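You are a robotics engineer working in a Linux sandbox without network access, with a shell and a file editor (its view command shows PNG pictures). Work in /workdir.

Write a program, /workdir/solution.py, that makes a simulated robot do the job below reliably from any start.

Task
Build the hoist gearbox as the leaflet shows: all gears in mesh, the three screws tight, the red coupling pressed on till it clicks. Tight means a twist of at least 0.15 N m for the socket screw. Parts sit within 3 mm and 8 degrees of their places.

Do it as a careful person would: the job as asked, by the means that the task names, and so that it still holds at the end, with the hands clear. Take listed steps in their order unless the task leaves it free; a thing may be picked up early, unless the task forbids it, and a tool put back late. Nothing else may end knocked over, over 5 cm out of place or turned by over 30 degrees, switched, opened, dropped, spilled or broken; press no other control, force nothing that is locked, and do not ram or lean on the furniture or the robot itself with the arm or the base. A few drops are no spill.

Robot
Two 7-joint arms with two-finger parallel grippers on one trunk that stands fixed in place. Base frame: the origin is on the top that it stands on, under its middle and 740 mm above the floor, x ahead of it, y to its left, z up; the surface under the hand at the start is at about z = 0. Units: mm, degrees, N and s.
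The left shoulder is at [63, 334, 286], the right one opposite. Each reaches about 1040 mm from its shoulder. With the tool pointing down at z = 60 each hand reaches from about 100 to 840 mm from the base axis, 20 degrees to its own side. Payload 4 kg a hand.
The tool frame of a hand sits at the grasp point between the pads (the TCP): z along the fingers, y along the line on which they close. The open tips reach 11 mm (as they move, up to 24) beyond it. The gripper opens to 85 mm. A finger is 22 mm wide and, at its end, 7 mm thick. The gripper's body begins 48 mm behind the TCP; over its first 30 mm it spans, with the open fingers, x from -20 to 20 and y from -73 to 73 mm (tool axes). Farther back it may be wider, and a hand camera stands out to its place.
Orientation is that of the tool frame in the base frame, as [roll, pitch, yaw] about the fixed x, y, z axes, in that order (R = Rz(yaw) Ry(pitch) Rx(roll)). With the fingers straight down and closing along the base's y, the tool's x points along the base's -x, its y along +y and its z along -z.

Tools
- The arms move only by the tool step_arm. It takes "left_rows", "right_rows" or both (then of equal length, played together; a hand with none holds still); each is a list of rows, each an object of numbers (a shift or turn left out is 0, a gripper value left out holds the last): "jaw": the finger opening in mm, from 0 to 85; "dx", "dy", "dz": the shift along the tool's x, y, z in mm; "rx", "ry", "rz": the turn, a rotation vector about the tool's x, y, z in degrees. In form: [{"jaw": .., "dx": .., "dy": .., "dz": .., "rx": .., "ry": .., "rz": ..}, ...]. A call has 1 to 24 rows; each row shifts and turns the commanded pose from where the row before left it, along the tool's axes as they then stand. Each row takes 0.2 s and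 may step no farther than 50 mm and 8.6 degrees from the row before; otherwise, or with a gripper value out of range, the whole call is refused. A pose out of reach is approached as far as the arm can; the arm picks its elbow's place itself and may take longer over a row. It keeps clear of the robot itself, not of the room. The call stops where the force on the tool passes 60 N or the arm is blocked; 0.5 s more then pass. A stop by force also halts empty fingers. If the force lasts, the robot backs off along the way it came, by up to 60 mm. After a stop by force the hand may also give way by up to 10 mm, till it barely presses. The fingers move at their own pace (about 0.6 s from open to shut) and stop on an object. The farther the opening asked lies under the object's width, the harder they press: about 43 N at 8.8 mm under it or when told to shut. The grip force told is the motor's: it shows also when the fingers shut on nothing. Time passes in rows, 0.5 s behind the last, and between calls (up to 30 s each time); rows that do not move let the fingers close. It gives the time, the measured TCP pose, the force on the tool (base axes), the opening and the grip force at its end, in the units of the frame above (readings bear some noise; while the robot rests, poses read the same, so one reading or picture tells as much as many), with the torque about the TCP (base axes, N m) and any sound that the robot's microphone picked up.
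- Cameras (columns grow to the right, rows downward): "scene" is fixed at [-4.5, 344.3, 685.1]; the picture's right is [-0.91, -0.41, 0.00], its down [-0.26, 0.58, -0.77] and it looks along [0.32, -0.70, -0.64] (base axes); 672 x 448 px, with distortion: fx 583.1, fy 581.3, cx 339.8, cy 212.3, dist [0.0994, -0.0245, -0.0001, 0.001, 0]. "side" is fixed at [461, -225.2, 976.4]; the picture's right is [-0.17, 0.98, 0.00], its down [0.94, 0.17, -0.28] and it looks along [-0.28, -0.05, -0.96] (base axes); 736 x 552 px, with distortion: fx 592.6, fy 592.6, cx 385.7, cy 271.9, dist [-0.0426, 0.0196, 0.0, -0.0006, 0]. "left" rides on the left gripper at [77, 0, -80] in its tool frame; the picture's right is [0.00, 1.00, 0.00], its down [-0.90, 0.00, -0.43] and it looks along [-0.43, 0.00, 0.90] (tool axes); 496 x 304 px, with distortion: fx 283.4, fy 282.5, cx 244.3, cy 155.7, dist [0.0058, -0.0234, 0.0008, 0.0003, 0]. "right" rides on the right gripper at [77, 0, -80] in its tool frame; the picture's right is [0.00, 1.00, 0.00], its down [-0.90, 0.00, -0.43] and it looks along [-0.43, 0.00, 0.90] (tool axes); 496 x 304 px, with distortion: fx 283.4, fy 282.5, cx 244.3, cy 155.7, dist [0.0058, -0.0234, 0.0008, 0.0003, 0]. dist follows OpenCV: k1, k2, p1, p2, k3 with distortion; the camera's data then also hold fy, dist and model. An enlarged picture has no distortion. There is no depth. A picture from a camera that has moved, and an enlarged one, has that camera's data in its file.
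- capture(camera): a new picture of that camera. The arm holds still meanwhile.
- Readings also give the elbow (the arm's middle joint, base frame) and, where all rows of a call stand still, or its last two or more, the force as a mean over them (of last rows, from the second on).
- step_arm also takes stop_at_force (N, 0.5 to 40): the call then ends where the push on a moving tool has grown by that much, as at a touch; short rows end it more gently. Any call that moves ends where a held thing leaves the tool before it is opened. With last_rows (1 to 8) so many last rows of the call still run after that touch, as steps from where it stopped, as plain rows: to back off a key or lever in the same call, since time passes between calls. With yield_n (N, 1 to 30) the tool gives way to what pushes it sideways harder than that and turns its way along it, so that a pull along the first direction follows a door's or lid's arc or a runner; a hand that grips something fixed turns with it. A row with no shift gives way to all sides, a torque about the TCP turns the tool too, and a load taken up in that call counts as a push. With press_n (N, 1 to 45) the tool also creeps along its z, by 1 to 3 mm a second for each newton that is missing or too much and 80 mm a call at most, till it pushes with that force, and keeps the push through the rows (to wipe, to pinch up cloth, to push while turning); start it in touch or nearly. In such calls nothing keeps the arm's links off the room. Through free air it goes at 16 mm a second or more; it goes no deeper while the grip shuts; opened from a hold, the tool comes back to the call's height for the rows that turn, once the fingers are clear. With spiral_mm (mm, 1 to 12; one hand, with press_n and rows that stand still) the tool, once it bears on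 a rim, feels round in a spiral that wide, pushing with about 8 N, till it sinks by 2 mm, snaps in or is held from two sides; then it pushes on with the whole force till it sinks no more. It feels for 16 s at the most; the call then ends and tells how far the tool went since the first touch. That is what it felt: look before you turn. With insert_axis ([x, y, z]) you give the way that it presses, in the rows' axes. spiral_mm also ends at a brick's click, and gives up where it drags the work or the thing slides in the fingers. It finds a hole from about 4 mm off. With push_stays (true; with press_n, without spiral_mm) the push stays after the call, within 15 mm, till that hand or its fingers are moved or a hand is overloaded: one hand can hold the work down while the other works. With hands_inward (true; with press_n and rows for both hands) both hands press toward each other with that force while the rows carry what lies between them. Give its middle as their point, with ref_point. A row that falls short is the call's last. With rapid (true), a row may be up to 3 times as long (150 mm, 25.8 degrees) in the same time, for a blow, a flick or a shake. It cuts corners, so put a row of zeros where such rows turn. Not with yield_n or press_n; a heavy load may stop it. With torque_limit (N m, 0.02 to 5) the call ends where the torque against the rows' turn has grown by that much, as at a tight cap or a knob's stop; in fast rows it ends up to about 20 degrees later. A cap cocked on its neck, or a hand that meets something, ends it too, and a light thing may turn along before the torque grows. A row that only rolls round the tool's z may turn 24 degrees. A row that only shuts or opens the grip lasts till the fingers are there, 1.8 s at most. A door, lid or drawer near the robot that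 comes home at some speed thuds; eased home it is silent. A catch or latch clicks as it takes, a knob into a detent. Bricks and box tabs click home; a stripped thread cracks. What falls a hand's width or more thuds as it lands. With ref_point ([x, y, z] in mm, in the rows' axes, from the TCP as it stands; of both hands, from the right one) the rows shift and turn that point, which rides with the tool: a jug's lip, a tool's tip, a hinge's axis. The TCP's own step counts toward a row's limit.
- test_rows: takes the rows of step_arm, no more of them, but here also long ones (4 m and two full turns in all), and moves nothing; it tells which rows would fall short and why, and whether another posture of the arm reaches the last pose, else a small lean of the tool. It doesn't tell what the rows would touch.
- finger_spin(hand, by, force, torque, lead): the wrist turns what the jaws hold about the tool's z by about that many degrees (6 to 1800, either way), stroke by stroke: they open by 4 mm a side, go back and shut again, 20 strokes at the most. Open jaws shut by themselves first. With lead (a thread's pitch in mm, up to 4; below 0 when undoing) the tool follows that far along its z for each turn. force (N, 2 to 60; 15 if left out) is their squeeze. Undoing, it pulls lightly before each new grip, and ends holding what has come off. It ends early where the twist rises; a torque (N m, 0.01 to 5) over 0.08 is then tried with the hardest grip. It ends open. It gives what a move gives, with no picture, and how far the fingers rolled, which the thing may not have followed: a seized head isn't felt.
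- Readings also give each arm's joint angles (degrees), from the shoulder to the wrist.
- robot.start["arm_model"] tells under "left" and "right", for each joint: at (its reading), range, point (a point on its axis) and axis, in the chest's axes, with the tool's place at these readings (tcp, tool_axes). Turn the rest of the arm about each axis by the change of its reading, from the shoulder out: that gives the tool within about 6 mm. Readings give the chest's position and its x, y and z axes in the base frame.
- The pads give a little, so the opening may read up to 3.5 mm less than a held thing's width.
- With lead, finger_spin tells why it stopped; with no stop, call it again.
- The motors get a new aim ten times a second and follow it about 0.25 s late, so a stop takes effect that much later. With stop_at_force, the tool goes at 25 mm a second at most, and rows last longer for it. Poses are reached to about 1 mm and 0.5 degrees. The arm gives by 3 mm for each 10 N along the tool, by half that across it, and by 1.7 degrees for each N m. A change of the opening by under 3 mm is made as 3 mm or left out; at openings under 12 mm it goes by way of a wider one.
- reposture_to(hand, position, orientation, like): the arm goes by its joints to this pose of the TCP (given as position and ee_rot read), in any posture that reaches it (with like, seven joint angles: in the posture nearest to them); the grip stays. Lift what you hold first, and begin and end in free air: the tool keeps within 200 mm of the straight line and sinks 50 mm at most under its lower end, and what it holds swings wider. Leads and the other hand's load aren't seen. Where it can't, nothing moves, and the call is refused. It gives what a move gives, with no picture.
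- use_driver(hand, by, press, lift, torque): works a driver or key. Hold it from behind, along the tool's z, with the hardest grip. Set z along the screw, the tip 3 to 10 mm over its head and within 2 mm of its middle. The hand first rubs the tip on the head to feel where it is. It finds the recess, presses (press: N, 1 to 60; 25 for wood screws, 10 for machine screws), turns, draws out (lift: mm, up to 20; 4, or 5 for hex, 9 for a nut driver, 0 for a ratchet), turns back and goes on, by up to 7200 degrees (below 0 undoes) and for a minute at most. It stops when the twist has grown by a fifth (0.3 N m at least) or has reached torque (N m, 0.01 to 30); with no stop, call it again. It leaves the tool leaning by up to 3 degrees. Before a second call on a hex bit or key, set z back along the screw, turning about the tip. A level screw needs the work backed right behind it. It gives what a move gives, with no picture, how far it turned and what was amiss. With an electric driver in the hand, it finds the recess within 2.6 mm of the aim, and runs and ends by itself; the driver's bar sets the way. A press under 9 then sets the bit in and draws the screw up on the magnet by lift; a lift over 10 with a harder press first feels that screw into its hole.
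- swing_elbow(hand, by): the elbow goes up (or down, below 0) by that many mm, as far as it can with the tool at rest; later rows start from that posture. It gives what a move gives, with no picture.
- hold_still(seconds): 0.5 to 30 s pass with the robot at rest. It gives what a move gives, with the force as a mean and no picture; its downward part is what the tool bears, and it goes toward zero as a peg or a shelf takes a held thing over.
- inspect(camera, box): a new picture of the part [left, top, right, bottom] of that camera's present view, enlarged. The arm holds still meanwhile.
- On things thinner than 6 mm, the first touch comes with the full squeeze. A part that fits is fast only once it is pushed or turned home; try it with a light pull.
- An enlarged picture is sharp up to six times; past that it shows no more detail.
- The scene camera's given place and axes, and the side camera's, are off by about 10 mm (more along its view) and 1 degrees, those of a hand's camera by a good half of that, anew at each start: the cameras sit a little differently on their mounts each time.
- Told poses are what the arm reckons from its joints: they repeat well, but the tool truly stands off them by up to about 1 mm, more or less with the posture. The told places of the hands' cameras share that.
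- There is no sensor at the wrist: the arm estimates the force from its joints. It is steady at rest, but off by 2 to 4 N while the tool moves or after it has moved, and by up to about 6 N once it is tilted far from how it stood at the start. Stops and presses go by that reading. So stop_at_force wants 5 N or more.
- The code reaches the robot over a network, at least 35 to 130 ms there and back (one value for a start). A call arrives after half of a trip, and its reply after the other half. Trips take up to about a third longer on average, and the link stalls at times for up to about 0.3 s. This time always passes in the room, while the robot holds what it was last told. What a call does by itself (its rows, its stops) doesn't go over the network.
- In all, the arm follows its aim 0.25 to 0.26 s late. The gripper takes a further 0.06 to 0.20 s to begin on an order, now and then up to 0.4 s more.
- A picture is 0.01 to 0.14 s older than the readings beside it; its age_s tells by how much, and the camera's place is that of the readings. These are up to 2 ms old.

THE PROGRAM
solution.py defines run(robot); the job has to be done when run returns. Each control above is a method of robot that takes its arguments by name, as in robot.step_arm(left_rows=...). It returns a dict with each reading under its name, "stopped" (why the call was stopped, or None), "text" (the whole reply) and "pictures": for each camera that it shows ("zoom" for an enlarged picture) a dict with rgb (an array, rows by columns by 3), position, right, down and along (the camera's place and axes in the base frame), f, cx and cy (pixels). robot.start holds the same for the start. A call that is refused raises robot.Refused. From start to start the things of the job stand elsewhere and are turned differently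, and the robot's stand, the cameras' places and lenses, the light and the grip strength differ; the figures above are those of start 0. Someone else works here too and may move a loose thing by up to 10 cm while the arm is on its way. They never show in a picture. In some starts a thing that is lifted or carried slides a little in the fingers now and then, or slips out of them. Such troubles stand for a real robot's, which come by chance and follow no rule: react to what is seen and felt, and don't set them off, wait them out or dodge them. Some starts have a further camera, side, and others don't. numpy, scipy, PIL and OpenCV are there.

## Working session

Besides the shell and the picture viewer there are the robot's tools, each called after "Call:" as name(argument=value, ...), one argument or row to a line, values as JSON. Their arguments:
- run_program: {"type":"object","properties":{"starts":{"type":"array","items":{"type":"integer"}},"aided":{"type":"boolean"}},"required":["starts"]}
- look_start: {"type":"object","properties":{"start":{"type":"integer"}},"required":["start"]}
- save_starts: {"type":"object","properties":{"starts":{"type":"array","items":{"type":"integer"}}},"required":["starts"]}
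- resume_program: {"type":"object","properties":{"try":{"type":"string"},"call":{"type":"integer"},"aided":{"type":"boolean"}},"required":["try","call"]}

Start 0 reads:
time_s: 0.0
left_position: [539.7, -60.7, 295.8]
left_ee_rot: [-180.0, 0.0, 180.0]
left_wrist_force: [0.0, 0.0, 0.0]
left_torque: [0.0, 0.0, 0.0]
left_opening: 85.3
left_gripper_force: 0.0
left_joint angles: [39.2, 46.6, 0.6, 38.0, -0.4, 95.4, 141.2]
left_elbow: [300.0, 140.9, 575.0]
right_position: [404.5, -452.6, 279.3]
right_ee_rot: [180.0, 0.0, -180.0]
right_wrist_force: [0.0, 0.0, 0.0]
right_torque: [0.0, 0.0, 0.0]
right_opening: 85.3
right_gripper_force: 0.2
right_joint angles: [24.3, 12.8, 54.4, 102.3, -11.1, 70.5, -146.9]
right_elbow: [152.9, -297.0, 695.0]
chest position: [-0.0, 0.2, 285.8]
chest axes: [[1.0, 0.0, 0.0], [0.0, 1.0, 0.0], [0.0, 0.0, 1.0]]
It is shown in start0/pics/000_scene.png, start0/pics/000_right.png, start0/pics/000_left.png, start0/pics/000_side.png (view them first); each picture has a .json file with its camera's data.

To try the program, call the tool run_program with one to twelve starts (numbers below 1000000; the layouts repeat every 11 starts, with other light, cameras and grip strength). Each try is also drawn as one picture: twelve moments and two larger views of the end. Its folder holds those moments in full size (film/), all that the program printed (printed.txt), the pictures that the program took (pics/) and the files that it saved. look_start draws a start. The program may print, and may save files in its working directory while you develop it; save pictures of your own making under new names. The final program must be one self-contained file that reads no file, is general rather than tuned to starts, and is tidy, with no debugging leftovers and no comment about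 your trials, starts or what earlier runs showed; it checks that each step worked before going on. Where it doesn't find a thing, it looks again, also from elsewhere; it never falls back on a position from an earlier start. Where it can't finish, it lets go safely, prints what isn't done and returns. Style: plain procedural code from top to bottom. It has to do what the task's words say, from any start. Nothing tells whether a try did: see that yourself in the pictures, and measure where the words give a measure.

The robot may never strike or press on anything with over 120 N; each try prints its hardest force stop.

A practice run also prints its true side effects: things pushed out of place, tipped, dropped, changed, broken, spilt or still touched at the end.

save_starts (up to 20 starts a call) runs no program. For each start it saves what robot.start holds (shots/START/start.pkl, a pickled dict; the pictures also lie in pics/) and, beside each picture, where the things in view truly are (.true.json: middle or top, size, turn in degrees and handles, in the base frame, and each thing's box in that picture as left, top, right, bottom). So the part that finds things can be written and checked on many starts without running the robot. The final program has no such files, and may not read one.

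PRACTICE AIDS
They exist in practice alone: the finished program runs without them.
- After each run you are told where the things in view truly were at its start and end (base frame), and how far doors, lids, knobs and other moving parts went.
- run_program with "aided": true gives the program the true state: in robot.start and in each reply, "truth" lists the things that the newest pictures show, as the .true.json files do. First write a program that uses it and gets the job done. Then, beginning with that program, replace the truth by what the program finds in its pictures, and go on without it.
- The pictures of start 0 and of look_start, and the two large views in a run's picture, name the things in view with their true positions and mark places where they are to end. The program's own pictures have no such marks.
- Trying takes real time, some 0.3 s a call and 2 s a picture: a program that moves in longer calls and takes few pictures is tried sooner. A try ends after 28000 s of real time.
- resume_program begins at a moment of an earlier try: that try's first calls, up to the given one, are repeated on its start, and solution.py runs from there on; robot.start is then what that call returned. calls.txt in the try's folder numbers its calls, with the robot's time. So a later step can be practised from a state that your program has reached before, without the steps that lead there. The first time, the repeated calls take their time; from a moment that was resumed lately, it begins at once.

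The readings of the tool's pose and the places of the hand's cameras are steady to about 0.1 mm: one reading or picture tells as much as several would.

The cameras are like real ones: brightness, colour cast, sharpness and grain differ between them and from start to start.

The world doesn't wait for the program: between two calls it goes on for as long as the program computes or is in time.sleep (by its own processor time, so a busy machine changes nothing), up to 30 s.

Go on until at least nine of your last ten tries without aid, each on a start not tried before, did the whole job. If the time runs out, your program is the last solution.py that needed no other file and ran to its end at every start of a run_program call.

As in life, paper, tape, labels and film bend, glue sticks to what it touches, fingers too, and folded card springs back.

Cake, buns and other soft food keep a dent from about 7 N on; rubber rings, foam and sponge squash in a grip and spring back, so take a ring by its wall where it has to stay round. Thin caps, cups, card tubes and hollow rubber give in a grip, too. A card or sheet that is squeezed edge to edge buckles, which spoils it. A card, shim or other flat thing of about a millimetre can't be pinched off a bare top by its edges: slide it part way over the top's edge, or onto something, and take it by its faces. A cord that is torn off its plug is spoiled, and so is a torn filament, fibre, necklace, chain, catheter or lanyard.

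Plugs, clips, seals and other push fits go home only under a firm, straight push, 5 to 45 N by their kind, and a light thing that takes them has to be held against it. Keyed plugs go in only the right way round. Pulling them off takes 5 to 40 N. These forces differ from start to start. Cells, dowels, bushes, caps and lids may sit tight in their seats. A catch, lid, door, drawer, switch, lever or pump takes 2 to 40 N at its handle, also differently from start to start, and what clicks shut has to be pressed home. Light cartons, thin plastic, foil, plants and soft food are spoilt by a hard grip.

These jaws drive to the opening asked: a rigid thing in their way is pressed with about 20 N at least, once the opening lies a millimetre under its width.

```bash
cd /workdir; ls -laR . | head -50; for f in start0/pics/*.json; do echo $f; cat $f; echo; done; nproc; free -g; python3 -c "import numpy, scipy, cv2, PIL; print(numpy.__version__, scipy.__version__, cv2.__version__, PIL.__version__)"; python3 --version
```

```text
.:
total 16
drwxr-xr-x  4 agent agent 4096 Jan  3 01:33 .
drwxr-xr-x 22 root  root  4096 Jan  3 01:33 ..
drwxr-xr-x  2 agent agent 4096 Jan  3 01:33 pics
drwxr-xr-x  3 agent agent 4096 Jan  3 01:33 start0

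./pics:
total 8
drwxr-xr-x 2 agent agent 4096 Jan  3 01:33 .
drwxr-xr-x 4 agent agent 4096 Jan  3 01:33 ..

./start0:
total 12
drwxr-xr-x 3 agent agent 4096 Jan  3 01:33 .
drwxr-xr-x 4 agent agent 4096 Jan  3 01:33 ..
drwxr-xr-x 2 agent agent 4096 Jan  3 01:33 pics

./start0/pics:
total 1400
drwxr-xr-x 2 agent agent   4096 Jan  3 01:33 .
drwxr-xr-x 3 agent agent   4096 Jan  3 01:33 ..
-rw-r--r-- 1 agent agent    272 Jan  1  1970 000_left.json
-rw-r--r-- 1 agent agent 211389 Jan  1  1970 000_left.png
-rw-r--r-- 1 agent agent    272 Jan  1  1970 000_right.json
-rw-r--r-- 1 agent agent 214406 Jan  1  1970 000_right.png
-rw-r--r-- 1 agent agent    273 Jan  1  1970 000_scene.json
-rw-r--r-- 1 agent agent 455358 Jan  1  1970 000_scene.png
-rw-r--r-- 1 agent agent    271 Jan  1  1970 000_side.json
-rw-r--r-- 1 agent agent 518680 Jan  1  1970 000_side.png
start0/pics/000_left.json
{"position": [462.9, -61.5, 375.2], "right": [0.0006, 1.0, -0.0009], "down": [0.9033, -0.0001, 0.4291], "along": [0.4291, -0.0011, -0.9033], "f": 283.4, "cx": 244.3, "cy": 155.7, "fy": 282.5, "dist": [0.0058, -0.0234, 0.0008, 0.0003, 0], "model": "radial", "age_s": 0.025}
start0/pics/000_right.json
{"position": [328.4, -452.5, 359.7], "right": [-0.0007, 1.0, -0.0001], "down": [0.9034, 0.0007, 0.4287], "along": [0.4287, 0.0002, -0.9034], "f": 283.4, "cx": 244.3, "cy": 155.7, "fy": 282.5, "dist": [0.0058, -0.0234, 0.0008, 0.0003, 0], "model": "radial", "age_s": 0.019}
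start0/pics/000_scene.json
{"position": [-4.5, 344.3, 685.1], "right": [-0.9116, -0.4111, 0.0], "down": [-0.2635, 0.5842, -0.7676], "along": [0.3156, -0.6998, -0.6409], "f": 583.1, "cx": 339.8, "cy": 212.3, "fy": 581.3, "dist": [0.0994, -0.0245, -0.0001, 0.001, 0], "model": "radial", "age_s": 0.076}
start0/pics/000_side.json
{"position": [461.0, -225.2, 976.4], "right": [-0.1738, 0.9848, 0.0], "down": [0.9449, 0.1668, -0.2816], "along": [-0.2774, -0.049, -0.9595], "f": 592.6, "cx": 385.7, "cy": 271.9, "fy": 592.6, "dist": [-0.0426, 0.0196, 0.0, -0.0006, 0], "model": "radial", "age_s": 0.089}
2
               total        used        free      shared  buff/cache   available
Mem:               3           0           3           0           0           3
Swap:              0           0           0
2.3.5 1.16.1 4.12.0 12.3.0
Python 3.13.15
```

View /workdir/start0/pics/000_scene.png

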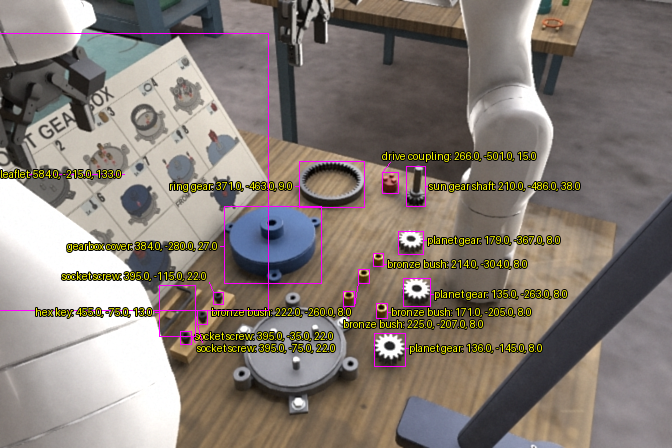

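View /workdir/start0/pics/000_right.png

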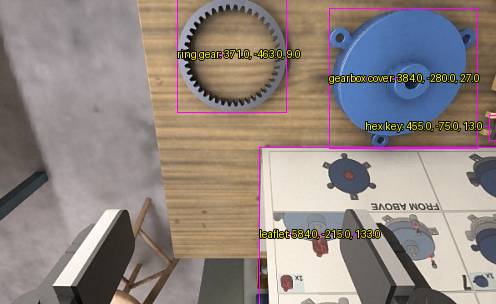

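View /workdir/start0/pics/000_left.png

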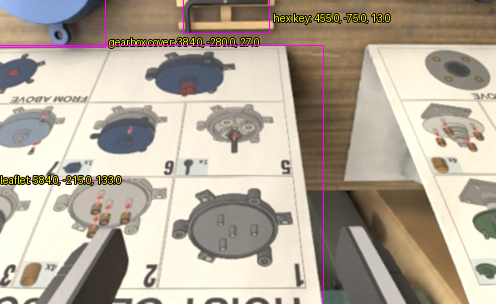

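View /workdir/start0/pics/000_side.png

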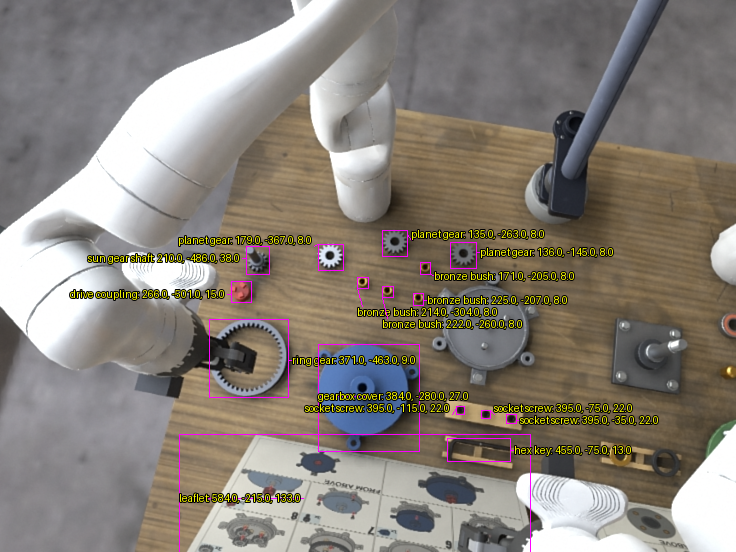

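Call:
save_starts(
  starts=[0,1,2,3,4,5,6,7,8,9,10,11,12,13,14,15,16,17,18,19],
)

```text
shots/0: start.pkl, pics/000_scene.true.json, pics/000_right.true.json, pics/000_left.true.json, pics/000_side.true.json
shots/1: start.pkl, pics/000_scene.true.json, pics/000_right.true.json, pics/000_left.true.json, pics/000_side.true.json
shots/2: start.pkl, pics/000_scene.true.json, pics/000_right.true.json, pics/000_left.true.json, pics/000_side.true.json
shots/3: start.pkl, pics/000_scene.true.json, pics/000_right.true.json, pics/000_left.true.json, pics/000_side.true.json
shots/4: start.pkl, pics/000_scene.true.json, pics/000_right.true.json, pics/000_left.true.json, pics/000_side.true.json
shots/5: start.pkl, pics/000_scene.true.json, pics/000_right.true.json, pics/000_left.true.json, pics/000_side.true.json
shots/6: start.pkl, pics/000_scene.true.json, pics/000_right.true.json, pics/000_left.true.json, pics/000_side.true.json
shots/7: start.pkl, pics/000_scene.true.json, pics/000_right.true.json, pics/000_left.true.json, pics/000_side.true.json
shots/8: start.pkl, pics/000_scene.true.json, pics/000_right.true.json, pics/000_left.true.json, pics/000_side.true.json
shots/9: start.pkl, pics/000_scene.true.json, pics/000_right.true.json, pics/000_left.true.json, pics/000_side.true.json
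shots/10: start.pkl, pics/000_scene.true.json, pics/000_right.true.json, pics/000_left.true.json, pics/000_side.true.json
shots/11: start.pkl, pics/000_scene.true.json, pics/000_right.true.json, pics/000_left.true.json, pics/000_side.true.json
shots/12: start.pkl, pics/000_scene.true.json, pics/000_right.true.json, pics/000_left.true.json, pics/000_side.true.json
shots/13: start.pkl, pics/000_scene.true.json, pics/000_right.true.json, pics/000_left.true.json, pics/000_side.true.json
shots/14: start.pkl, pics/000_scene.true.json, pics/000_right.true.json, pics/000_left.true.json, pics/000_side.true.json
shots/15: start.pkl, pics/000_scene.true.json, pics/000_right.true.json, pics/000_left.true.json, pics/000_side.true.json
shots/16: start.pkl, pics/000_scene.true.json, pics/000_right.true.json, pics/000_left.true.json, pics/000_side.true.json
shots/17: start.pkl, pics/000_scene.true.json, pics/000_right.true.json, pics/000_left.true.json, pics/000_side.true.json
shots/18: start.pkl, pics/000_scene.true.json, pics/000_right.true.json, pics/000_left.true.json, pics/000_side.true.json
shots/19: start.pkl, pics/000_scene.true.json, pics/000_right.true.json, pics/000_left.true.json, pics/000_side.true.json
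```

```bash
cd /workdir; ls shots/0 shots/0/pics; cat shots/0/pics/000_scene.true.json; echo; cat shots/0/pics/000_side.true.json | head -c 600; python3 -c "
import pickle
d=pickle.load(open('shots/0/start.pkl','rb'))
for k,v in d.items():
    if k=='pictures':
        for c,p in v.items(): print(c,{a:(b.shape if hasattr(b,'shape') else b) for a,b in p.items()})
    else: print(k,repr(v))
"
```

```text
shots/0:
pics
start.pkl

shots/0/pics:
000_left.json
000_left.png
000_left.true.json
000_right.json
000_right.png
000_right.true.json
000_scene.json
000_scene.png
000_scene.true.json
000_side.json
000_side.png
000_side.true.json
{"time_s": 0.0, "things": [{"name": "bronze bush", "centre": [171.0, -205.0, 8.0], "size": [16.0, 15.0, 16.0], "yaw": -59.0, "tilt": 0, "foot_top_z": [0.0, 17.0], "box": [376, 303, 387, 318]}, {"name": "bronze bush", "centre": [225.0, -207.0, 8.0], "size": [16.0, 15.0, 16.0], "yaw": -126.0, "tilt": 0, "foot_top_z": [0.0, 17.0], "box": [343, 291, 354, 306]}, {"name": "bronze bush", "centre": [214.0, -304.0, 8.0], "size": [16.0, 15.0, 16.0], "yaw": -116.0, "tilt": 0, "foot_top_z": [0.0, 17.0], "box": [373, 253, 383, 266]}, {"name": "bronze bush", "centre": [222.0, -260.0, 8.0], "size": [16.0, 15.0, 16.0], "yaw": -102.0, "tilt": 0, "foot_top_z": [0.0, 17.0], "box": [358, 269, 369, 283]}, {"name": "planet gear", "centre": [136.0, -145.0, 8.0], "size": [42.0, 42.0, 16.0], "yaw": -75.0, "tilt": 0, "foot_top_z": [0.0, 16.0], "box": [374, 333, 405, 366]}, {"name": "planet gear", "centre": [135.0, -263.0, 8.0], "size": [42.0, 42.0, 16.0], "yaw": -94.0, "tilt": 0, "foot_top_z": [0.0, 16.0], "box": [403, 278, 430, 306]}, {"name": "planet gear", "centre": [179.0, -367.0, 8.0], "size": [42.0, 42.0, 16.0], "yaw": -65.0, "tilt": 0, "foot_top_z": [0.0, 16.0], "box":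 [398, 231, 423, 254]}, {"name": "sun gear shaft", "centre": [210.0, -486.0, 38.0], "size": [34.0, 34.0, 76.0], "yaw": -81.0, "tilt": 0, "foot_top_z": [0.0, 76.0], "box": [406, 166, 425, 206]}, {"name": "ring gear", "centre": [371.0, -463.0, 9.0], "size": [123.0, 124.0, 18.0], "yaw": -82.0, "tilt": 0, "foot_top_z": [0.0, 18.0], "box": [299, 161, 364, 207]}, {"name": "gearbox cover", "centre": [384.0, -280.0, 27.0], "size": [165.0, 165.0, 54.0], "yaw": -30.0, "tilt": 0, "foot_top_z": [0.0, 54.0], "box": [224, 206, 321, 283]}, {"name": "socket screw", "centre": [395.0, -35.0, 22.0], "size": [13.0, 13.0, 24.0], "yaw": -90.0, "tilt": 0, "foot_top_z": [10.0, 34.0], "box": [180, 331, 191, 344]}, {"name": "socket screw", "centre": [395.0, -75.0, 22.0], "size": [13.0, 13.0, 24.0], "yaw": -90.0, "tilt": 0, "foot_top_z": [10.0, 34.0], "box": [197, 310, 207, 324]}, {"name": "socket screw", "centre": [395.0, -115.0, 22.0], "size": [13.0, 13.0, 24.0], "yaw": -90.0, "tilt": 0, "foot_top_z": [10.0, 34.0], "box": [213, 292, 223, 304]}, {"name": "drive coupling", "centre": [266.0, -501.0, 15.0], "size": [30.0, 30.0, 29.0], "yaw": -87.0, "tilt": 0, "foot_top_z": [0.0, 29.0], "box": [382, 172, 398, 193]}, {"name": "leaflet", "centre": [584.0, -215.0, 133.0], "size": [420.0, 193.0, 265.0], "yaw": -90.0, "tilt": 0, "foot_top_z": [0.0, 265.0], "box": [-16, 33, 268, 310]}, {"name": "hex key", "centre": [455.0, -75.0, 13.0], "size": [95.0, 36.0, 6.0], "yaw": -90.0, "tilt": 0, "foot_top_z": [10.0, 16.0], "handles": [[440.0, -65.0, 13.0]], "box": [159, 285, 195, 336]}]}
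{"time_s": 0.0, "things": [{"name": "bronze bush", "centre": [171.0, -205.0, 8.0], "size": [16.0, 15.0, 16.0], "yaw": -59.0, "tilt": 0, "foot_top_z": [0.0, 17.0], "box": [420, 262, 430, 274]}, {"name": "bronze bush", "centre": [225.0, -207.0, 8.0], "size": [16.0, 15.0, 16.0], "yaw": -126.0, "tilt": 0, "foot_top_z": [0.0, 17.0], "box": [413, 293, 423, 305]}, {"name": "bronze bush", "centre": [214.0, -304.0, 8.0], "size": [16.0, 15.0, 16.0], "yaw": -116.0, "tilt": 0, "foot_top_z": [0.0, 17.0], "box": [357, 277, 368, 288]}, {"name": "bronze bush", "centre": [222.0, -260.0, 8.0], "size": [16.0, 15stopped None
text 'time_s: 0.0\nleft_position: [539.7, -60.7, 295.8]\nleft_ee_rot: [-180.0, 0.0, 180.0]\nleft_wrist_force: [0.0, 0.0, 0.0]\nleft_torque: [0.0, 0.0, 0.0]\nleft_opening: 85.3\nleft_gripper_force: 0.0\nleft_joint angles: [39.2, 46.6, 0.6, 38.0, -0.4, 95.4, 141.2]\nleft_elbow: [300.0, 140.9, 575.0]\nright_position: [404.5, -452.6, 279.3]\nright_ee_rot: [180.0, 0.0, -180.0]\nright_wrist_force: [0.0, 0.0, 0.0]\nright_torque: [0.0, 0.0, 0.0]\nright_opening: 85.3\nright_gripper_force: 0.2\nright_joint angles: [24.3, 12.8, 54.4, 102.3, -11.1, 70.5, -146.9]\nright_elbow: [152.9, -297.0, 695.0]\nchest position: [-0.0, 0.2, 285.8]\nchest axes: [[1.0, 0.0, 0.0], [0.0, 1.0, 0.0], [0.0, 0.0, 1.0]]'
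time_s 0.0
left_position [539.7, -60.7, 295.8]
left_ee_rot [-180.0, 0.0, 180.0]
left_wrist_force [0.0, 0.0, 0.0]
left_torque [0.0, 0.0, 0.0]
left_opening 85.3
left_gripper_force 0.0
left_joint angles [39.2, 46.6, 0.6, 38.0, -0.4, 95.4, 141.2]
left_elbow [300.0, 140.9, 575.0]
right_position [404.5, -452.6, 279.3]
right_ee_rot [180.0, 0.0, -180.0]
right_wrist_force [0.0, 0.0, 0.0]
right_torque [0.0, 0.0, 0.0]
right_opening 85.3
right_gripper_force 0.2
right_joint angles [24.3, 12.8, 54.4, 102.3, -11.1, 70.5, -146.9]
right_elbow [152.9, -297.0, 695.0]
chest position [-0.0, 0.2, 285.8]
chest axes [[1.0, 0.0, 0.0], [0.0, 1.0, 0.0], [0.0, 0.0, 1.0]]
scene {'position': (3,), 'right': (3,), 'down': (3,), 'along': (3,), 'f': 583.1, 'cx': 339.8, 'cy': 212.3, 'fy': 581.3, 'dist': (5,), 'model': 'radial', 'age_s': 0.076, 'rgb': (448, 672, 3)}
right {'position': (3,), 'right': (3,), 'down': (3,), 'along': (3,), 'f': 283.4, 'cx': 244.3, 'cy': 155.7, 'fy': 282.5, 'dist': (5,), 'model': 'radial', 'age_s': 0.019, 'rgb': (304, 496, 3)}
left {'position': (3,), 'right': (3,), 'down': (3,), 'along': (3,), 'f': 283.4, 'cx': 244.3, 'cy': 155.7, 'fy': 282.5, 'dist': (5,), 'model': 'radial', 'age_s': 0.025, 'rgb': (304, 496, 3)}
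side {'position': (3,), 'right': (3,), 'down': (3,), 'along': (3,), 'f': 592.6, 'cx': 385.7, 'cy': 271.9, 'fy': 592.6, 'dist': (5,), 'model': 'radial', 'age_s': 0.089, 'rgb': (552, 736, 3)}
arm_model {'left': {'at': [39.2, 46.55, 0.61, 37.96, -0.45, 95.44, 141.22], 'range': [[-175.0, 175.0], [-126.0, 126.0], [-175.0, 175.0], [2.0, 145.0], [-175.0, 175.0], [-117.0, 117.0], [-175.0, 175.0]], 'point': [[60.0, 330.0, -128.3], [63.4, 334.2, 0.0], [185.8, 242.6, 144.7], [300.2, 141.1, 289.3], [457.8, 6.0, 309.2], [539.8, -60.2, 319.3], [539.8, -60.4, 151.9]], 'axis': [[0.0, 0.0, -1.0], [0.632, 0.775, 0.0], [0.5626, -0.4588, 0.6877], [0.6263, 0.7795, 0.0077], [0.7755, -0.6241, 0.0956], [0.6269, 0.7791, -0.0001], [0.0005, -0.0005, -1.0]], 'slides': [False, False, False, False, False, False, False], 'tcp': [539.9, -60.5, 9.8], 'tool_axes': [[-1.0, 0.0008, -0.0005], [0.0008, 1.0, -0.0005], [0.0005, -0.0005, -1.0]]}, 'right': {'at': [24.33, 12.84, 54.37, 102.32, -11.05, 70.48, -146.89], 'range': [[-175.0, 175.0], [-126.0, 126.0], [-175.0, 175.0], [2.0, 145.0], [-175.0, 175.0], [-117.0, 117.0], [-175.0, 175.0]], 'point': [[60.0, -330.0, -128.3], [62.2, -334.9, 0.0], [107.4, -321.4, 205.2], [153.1, -296.7, 409.1], [320.8, -398.5, 338.2], [404.5, -452.8, 302.8], [404.6, -452.6, 135.4]], 'axis': [[0.0, 0.0, 1.0], [-0.4121, 0.9112, 0.0], [-0.2025, -0.0916, -0.975], [0.482, 0.8574, -0.1806], [-0.7896, 0.5144, 0.3345], [0.5458, 0.8379, 0.0], [0.0003, -0.0002, 1.0]], 'slides': [False, False, False, False, False, False, False], 'tcp': [404.5, -452.6, -6.7], 'tool_axes': [[-1.0, -0.0004, 0.0003], [-0.0004, 1.0, 0.0002], [-0.0003, 0.0002, -1.0]]}}
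```

```bash
cd /workdir; mkdir -p v; python3 -c "
import pickle,json,cv2,numpy as np
for s in range(20):
    d=pickle.load(open(f'shots/{s}/start.pkl','rb'))
    print(s,list(d['pictures']),d['left_position'],d['right_position'],d['left_ee_rot'],d['right_ee_rot'],d['chest position'],d['chest axes'][0])
    for c,p in d['pictures'].items(): print('   ',c,p['rgb'].shape,p['position'],p['along'],p['f'])
ims=[]
for s in range(12):
    d=pickle.load(open(f'shots/{s}/start.pkl','rb'))
    im=cv2.resize(d['pictures']['scene']['rgb'],(672,448))[:,:,::-1].copy()
    cv2.putText(im,str(s),(10,30),0,1,(0,0,255),2)
    ims.append(im)
for k in range(2):
    cv2.imwrite(f'v/sc{k}.png',np.vstack([np.hstack(ims[6*k+3*i:6*k+3*i+3]) for i in range(2)]))
"
```

```text
0 ['scene', 'right', 'left', 'side'] [539.7, -60.7, 295.8] [404.5, -452.6, 279.3] [-180.0, 0.0, 180.0] [180.0, 0.0, -180.0] [-0.0, 0.2, 285.8] [1.0, 0.0, 0.0]
    scene (448, 672, 3) [ -4.5 344.3 685.1] [ 0.3156 -0.6998 -0.6409] 583.1
    right (304, 496, 3) [ 328.4 -452.5  359.7] [ 4.287e-01  2.000e-04 -9.034e-01] 283.4
    left (304, 496, 3) [462.9 -61.5 375.2] [ 0.4291 -0.0011 -0.9033] 283.4
    side (552, 736, 3) [ 461.  -225.2  976.4] [-0.2774 -0.049  -0.9595] 592.6
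1 ['scene', 'right', 'left', 'side'] [543.1, -5.6, 286.2] [430.9, -455.6, 295.3] [180.0, 0.0, -180.0] [180.0, 0.1, -180.0] [0.0, 0.1, 286.0] [1.0, 0.0, 0.0]
    scene (448, 672, 3) [-66.9 271.1 823.9] [ 0.4135 -0.5479 -0.7272] 622.9
    right (304, 496, 3) [ 354.5 -455.3  375.5] [ 4.311e-01 -5.000e-04 -9.023e-01] 283.4
    left (304, 496, 3) [466.3  -6.6 365.9] [ 4.287e-01 -7.000e-04 -9.034e-01] 283.4
    side (552, 736, 3) [ 520.2 -149.   993.3] [-0.3404 -0.1191 -0.9327] 574.4
2 ['scene', 'right', 'left', 'side'] [371.2, -58.4, 251.2] [473.4, -555.6, 308.9] [-180.0, -0.1, 179.9] [180.0, 0.0, 180.0] [-0.1, 0.0, 285.6] [1.0, 0.0, 0.0]
    scene (448, 672, 3) [   9.  -917.   683.1] [ 0.2976  0.7034 -0.6455] 611.9
    right (304, 496, 3) [ 397.2 -555.4  389.6] [ 0.4305 -0.0021 -0.9026] 283.4
    left (304, 496, 3) [294.6 -59.6 330.9] [ 0.4285 -0.0026 -0.9035] 283.4
    side (552, 736, 3) [132.4 -59.3 986.9] [ 0.0595 -0.2312 -0.9711] 724.2
3 ['scene', 'right', 'left', 'side'] [543.1, -27.9, 285.4] [351.0, -520.0, 349.6] [-179.9, 0.1, -179.9] [-180.0, 0.0, 179.9] [0.2, 0.1, 285.8] [1.0, 0.0, 0.0]
    scene (448, 672, 3) [ -84.2 -954.6  610.3] [ 0.3211  0.7898 -0.5226] 610.0
    right (304, 496, 3) [ 270.6 -519.7  428.6] [ 0.43   -0.0012 -0.9029] 283.4
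    left (304, 496, 3) [466.  -29.  364.7] [ 0.4307 -0.0013 -0.9025] 283.4
    side (552, 736, 3) [  35.1 -153.9 1013.3] [ 0.212  -0.0391 -0.9765] 570.0
4 ['scene', 'right', 'left', 'side'] [543.7, -9.0, 281.3] [412.7, -465.9, 329.7] [180.0, 0.0, 180.0] [-180.0, 0.1, 180.0] [-0.0, 0.0, 285.7] [1.0, 0.0, 0.0]
    scene (448, 672, 3) [ 76.7 289.8 802.9] [ 0.1878 -0.6483 -0.7379] 577.3
    right (304, 496, 3) [ 336.5 -465.6  410.2] [ 4.317e-01 -1.000e-04 -9.021e-01] 283.4
    left (304, 496, 3) [466.7 -10.4 360.8] [ 4.312e-01  1.000e-04 -9.023e-01] 283.4
    side (552, 736, 3) [ 486.7 -187.6  989.5] [-0.2818 -0.0746 -0.9566] 624.8
5 ['scene', 'right', 'left', 'side'] [376.1, -10.8, 342.0] [427.8, -540.3, 318.2] [179.8, 0.0, -179.9] [180.0, 0.0, -180.0] [0.0, 0.2, 285.7] [1.0, 0.0, 0.0]
    scene (448, 672, 3) [-158.9  211.   695.8] [ 0.5626 -0.4947 -0.6624] 512.0
    right (304, 496, 3) [ 350.5 -540.1  398.3] [ 4.292e-01 -2.000e-04 -9.032e-01] 283.4
    left (304, 496, 3) [299.3 -12.4 421.5] [ 0.4297  0.0053 -0.903 ] 283.4
    side (552, 736, 3) [ 282.4 -198.3  979.4] [-0.0851 -0.0405 -0.9956] 514.4
6 ['scene', 'right', 'left', 'side'] [541.5, -49.6, 280.3] [457.5, -597.8, 262.4] [-179.9, 0.1, 180.0] [180.0, 0.1, -180.0] [0.1, -0.2, 285.7] [1.0, 0.0, 0.0]
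    scene (448, 672, 3) [-128.8  397.9 1096.4] [ 0.3297 -0.5486 -0.7684] 622.9
    right (304, 496, 3) [ 381.2 -597.5  342.8] [ 4.315e-01 -2.000e-04 -9.021e-01] 283.4
    left (304, 496, 3) [464.5 -51.  360. ] [ 4.312e-01 -2.000e-04 -9.023e-01] 283.4
    side (552, 736, 3) [  41.1 -191.5 1009.6] [ 0.2049 -0.0277 -0.9784] 558.1
7 ['scene', 'right', 'left', 'side'] [452.0, -84.1, 279.8] [391.2, -490.2, 349.5] [180.0, 0.0, -180.0] [180.0, 0.0, -180.0] [-0.0, -0.0, 285.7] [1.0, 0.0, 0.0]
    scene (448, 672, 3) [  52.4 -909.7  623. ] [ 0.1891  0.7969 -0.5738] 557.9
    right (304, 496, 3) [ 314.7 -490.1  429.9] [ 0.4307 -0.0018 -0.9025] 283.4
    left (304, 496, 3) [374.9 -85.2 359.5] [ 0.43   -0.0014 -0.9028] 283.4
    side (552, 736, 3) [ 246.2 -187.7  983.2] [-0.0272 -0.0475 -0.9985] 724.2
8 ['scene', 'right', 'left', 'side'] [375.4, -25.6, 248.5] [402.7, -584.9, 293.9] [-180.0, 0.1, -180.0] [-180.0, 0.0, -180.0] [0.1, -0.1, 285.7] [1.0, 0.0, 0.0]
    scene (448, 672, 3) [-178.   165.7  743.4] [ 0.4969 -0.524  -0.6918] 549.9
    right (304, 496, 3) [ 326.6 -584.7  374.7] [ 0.4296  0.0018 -0.903 ] 283.4
    left (304, 496, 3) [298.6 -26.6 328. ] [ 4.303e-01  1.000e-04 -9.027e-01] 283.4
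    side (552, 736, 3) [ 484.  -389.2 1316.8] [-0.2009  0.1571 -0.9669] 724.2
9 ['scene', 'right', 'left', 'side'] [452.5, -82.0, 322.3] [402.6, -576.0, 350.2] [-180.0, 0.0, -179.9] [180.0, 0.0, 180.0] [0.1, -0.2, 286.0] [1.0, 0.0, 0.0]
    scene (448, 672, 3) [  68.4 -939.5  657.8] [ 0.2037  0.7702 -0.6044] 540.7
    right (304, 496, 3) [ 326.2 -575.8  430.6] [ 4.309e-01 -3.000e-04 -9.024e-01] 283.4
    left (304, 496, 3) [375.9 -83.2 401.7] [ 4.307e-01  5.000e-04 -9.025e-01] 283.4
    side (552, 736, 3) [ 238.7 -193.2  996.7] [-0.0184 -0.0449 -0.9988] 724.2
10 ['scene', 'right', 'left', 'side'] [453.6, -74.0, 349.3] [448.1, -604.2, 284.9] [180.0, 0.0, 180.0] [180.0, 0.0, -180.0] [-0.2, 0.0, 285.7] [1.0, 0.0, 0.0]
    scene (448, 672, 3) [ 14.  311.3 719.8] [ 0.2741 -0.7023 -0.657 ] 567.9
    right (304, 496, 3) [ 372.1 -604.1  365. ] [ 4.311e-01 -5.000e-04 -9.023e-01] 283.4
    left (304, 496, 3) [376.8 -75.2 429.1] [ 0.4302 -0.0012 -0.9028] 283.4
    side (552, 736, 3) [ 486.  -268.7  976.7] [-0.3157  0.049  -0.9476] 619.1
11 ['scene', 'right', 'left', 'side'] [373.0, -48.3, 281.1] [322.7, -493.6, 258.0] [180.0, 0.0, -180.0] [-180.0, 0.0, 179.9] [0.1, -0.1, 285.7] [1.0, 0.0, 0.0]
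    scene (448, 672, 3) [-150.5  231.7  706.5] [ 0.4507 -0.5851 -0.6742] 622.9
    right (304, 496, 3) [ 246.5 -493.4  338.9] [ 0.4299 -0.0013 -0.9029] 283.4
    left (304, 496, 3) [296.2 -49.4 361. ] [ 0.4298  0.     -0.903 ] 283.4
    side (552, 736, 3) [ 514.8 -250.4  931.9] [-0.3593 -0.0214 -0.933 ] 587.6
12 ['scene', 'right', 'left', 'side'] [371.8, -58.1, 254.6] [418.3, -552.6, 330.5] [179.9, 0.0, -180.0] [180.0, 0.0, -180.0] [-0.0, 0.1, 285.9] [1.0, 0.0, 0.0]
    scene (448, 672, 3) [-161.7  323.4  651.6] [ 0.4128 -0.7201 -0.5577] 606.1
    right (304, 496, 3) [ 342.2 -552.4  411.1] [ 4.290e-01  8.000e-04 -9.033e-01] 283.4
    left (304, 496, 3) [294.7 -59.5 334.3] [ 0.4297  0.0019 -0.903 ] 283.4
    side (552, 736, 3) [ 426.9 -341.7  979.9] [-0.2172  0.1709 -0.9611] 586.3
13 ['scene', 'right', 'left', 'side'] [453.5, -78.2, 303.9] [438.8, -464.8, 310.0] [-180.0, 0.0, -179.9] [180.0, 0.0, -180.0] [0.0, 0.0, 285.6] [1.0, 0.0, 0.0]
    scene (448, 672, 3) [ 46.6 276.8 758.3] [ 0.2301 -0.6511 -0.7232] 564.4
    right (304, 496, 3) [ 362.6 -464.7  390.4] [ 0.4302 -0.0014 -0.9027] 283.4
    left (304, 496, 3) [376.5 -79.3 383.6] [ 4.303e-01 -9.000e-04 -9.026e-01] 283.4
    side (552, 736, 3) [ 438.2 -189.7  959.3] [-0.2283 -0.0659 -0.9714] 671.6
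14 ['scene', 'right', 'left', 'side'] [537.0, -81.5, 301.9] [450.8, -578.3, 264.8] [180.0, 0.0, 179.9] [179.9, -0.1, 179.9] [-0.0, 0.1, 285.9] [1.0, 0.0, 0.0]
    scene (448, 672, 3) [  56.9 -900.9  735.1] [ 0.2076  0.7069 -0.6762] 583.1
    right (304, 496, 3) [ 374.7 -578.4  345.6] [ 0.4282  0.0019 -0.9037] 283.4
    left (304, 496, 3) [460.2 -82.4 381.4] [ 4.299e-01  6.000e-04 -9.029e-01] 283.4
    side (552, 736, 3) [  83.9 -158.8 1001.8] [ 0.1662 -0.0503 -0.9848] 575.3
15 ['scene', 'right', 'left', 'side'] [371.9, -58.9, 265.0] [395.6, -485.6, 289.5] [180.0, 0.0, 180.0] [-180.0, -0.1, -179.9] [-0.0, 0.1, 285.8] [1.0, 0.0, 0.0]
    scene (448, 672, 3) [-123.5  227.9  718.2] [ 0.4005 -0.6026 -0.6903] 569.5
    right (304, 496, 3) [ 319.4 -485.8  370.3] [ 4.257e-01 -2.000e-04 -9.049e-01] 283.4
    left (304, 496, 3) [294.9 -60.1 344.7] [ 0.4276 -0.0018 -0.904 ] 283.4
    side (552, 736, 3) [ 489.  -237.7  936.9] [-0.3254 -0.0286 -0.9451] 596.0
16 ['scene', 'right', 'left', 'side'] [375.4, -24.9, 263.4] [416.4, -469.0, 334.0] [-180.0, 0.1, 180.0] [-179.9, 0.1, -179.9] [-0.1, -0.1, 285.7] [1.0, 0.0, 0.0]
    scene (448, 672, 3) [ -72.9 -857.5  627.8] [ 0.3757  0.6994 -0.608 ] 622.9
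    right (304, 496, 3) [ 340.3 -468.8  414.5] [ 4.315e-01 -6.000e-04 -9.021e-01] 283.4
    left (304, 496, 3) [298.5 -25.9 343.2] [ 0.4313 -0.001  -0.9022] 283.4
    side (552, 736, 3) [ 239.5 -126.2  969.2] [-0.0232 -0.1395 -0.9899] 724.2
17 ['scene', 'right', 'left', 'side'] [374.9, -29.2, 271.9] [479.2, -531.0, 340.3] [179.9, 0.0, 179.9] [-179.9, 0.2, -179.9] [-0.1, -0.2, 285.6] [1.0, 0.0, 0.0]
    scene (448, 672, 3) [-241.2  315.7 1120.1] [ 0.3999 -0.4971 -0.77  ] 622.9
    right (304, 496, 3) [ 402.7 -530.9  420.7] [ 4.332e-01  6.000e-04 -9.013e-01] 283.4
    left (304, 496, 3) [298.  -30.2 351.4] [ 0.4304  0.0022 -0.9027] 283.4
    side (552, 736, 3) [ 460.9 -199.8  985. ] [-0.2758 -0.0741 -0.9584] 571.3
18 ['scene', 'right', 'left', 'side'] [368.7, -74.1, 347.4] [396.4, -486.0, 293.0] [-180.0, 0.0, 180.0] [179.9, 0.0, -180.0] [0.0, 0.1, 285.7] [1.0, 0.0, 0.0]
    scene (448, 672, 3) [-56.6 321.4 670.8] [ 0.3363 -0.7073 -0.6218] 622.9
    right (304, 496, 3) [ 319.8 -485.7  373.6] [ 0.4295  0.001  -0.9031] 283.4
    left (304, 496, 3) [292.1 -75.4 427.2] [ 4.295e-01  2.000e-04 -9.030e-01] 283.4
    side (552, 736, 3) [ 402.5 -206.3  961.6] [-0.2105 -0.0536 -0.9761] 559.8
19 ['scene', 'right', 'left', 'side'] [373.7, -43.8, 340.0] [315.8, -491.0, 248.2] [-180.0, 0.0, 180.0] [180.0, 0.0, -180.0] [0.1, -0.0, 285.7] [1.0, 0.0, 0.0]
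    scene (448, 672, 3) [-18.3 215.1 789.3] [ 0.2907 -0.5682 -0.7698] 622.9
    right (304, 496, 3) [ 239.8 -490.8  328.8] [ 4.308e-01 -5.000e-04 -9.024e-01] 283.4
    left (304, 496, 3) [296.3 -45.1 419.7] [ 4.307e-01 -9.000e-04 -9.025e-01] 283.4
    side (552, 736, 3) [ 430.4 -401.3  945.3] [-0.1637  0.2756 -0.9472] 610.9
```

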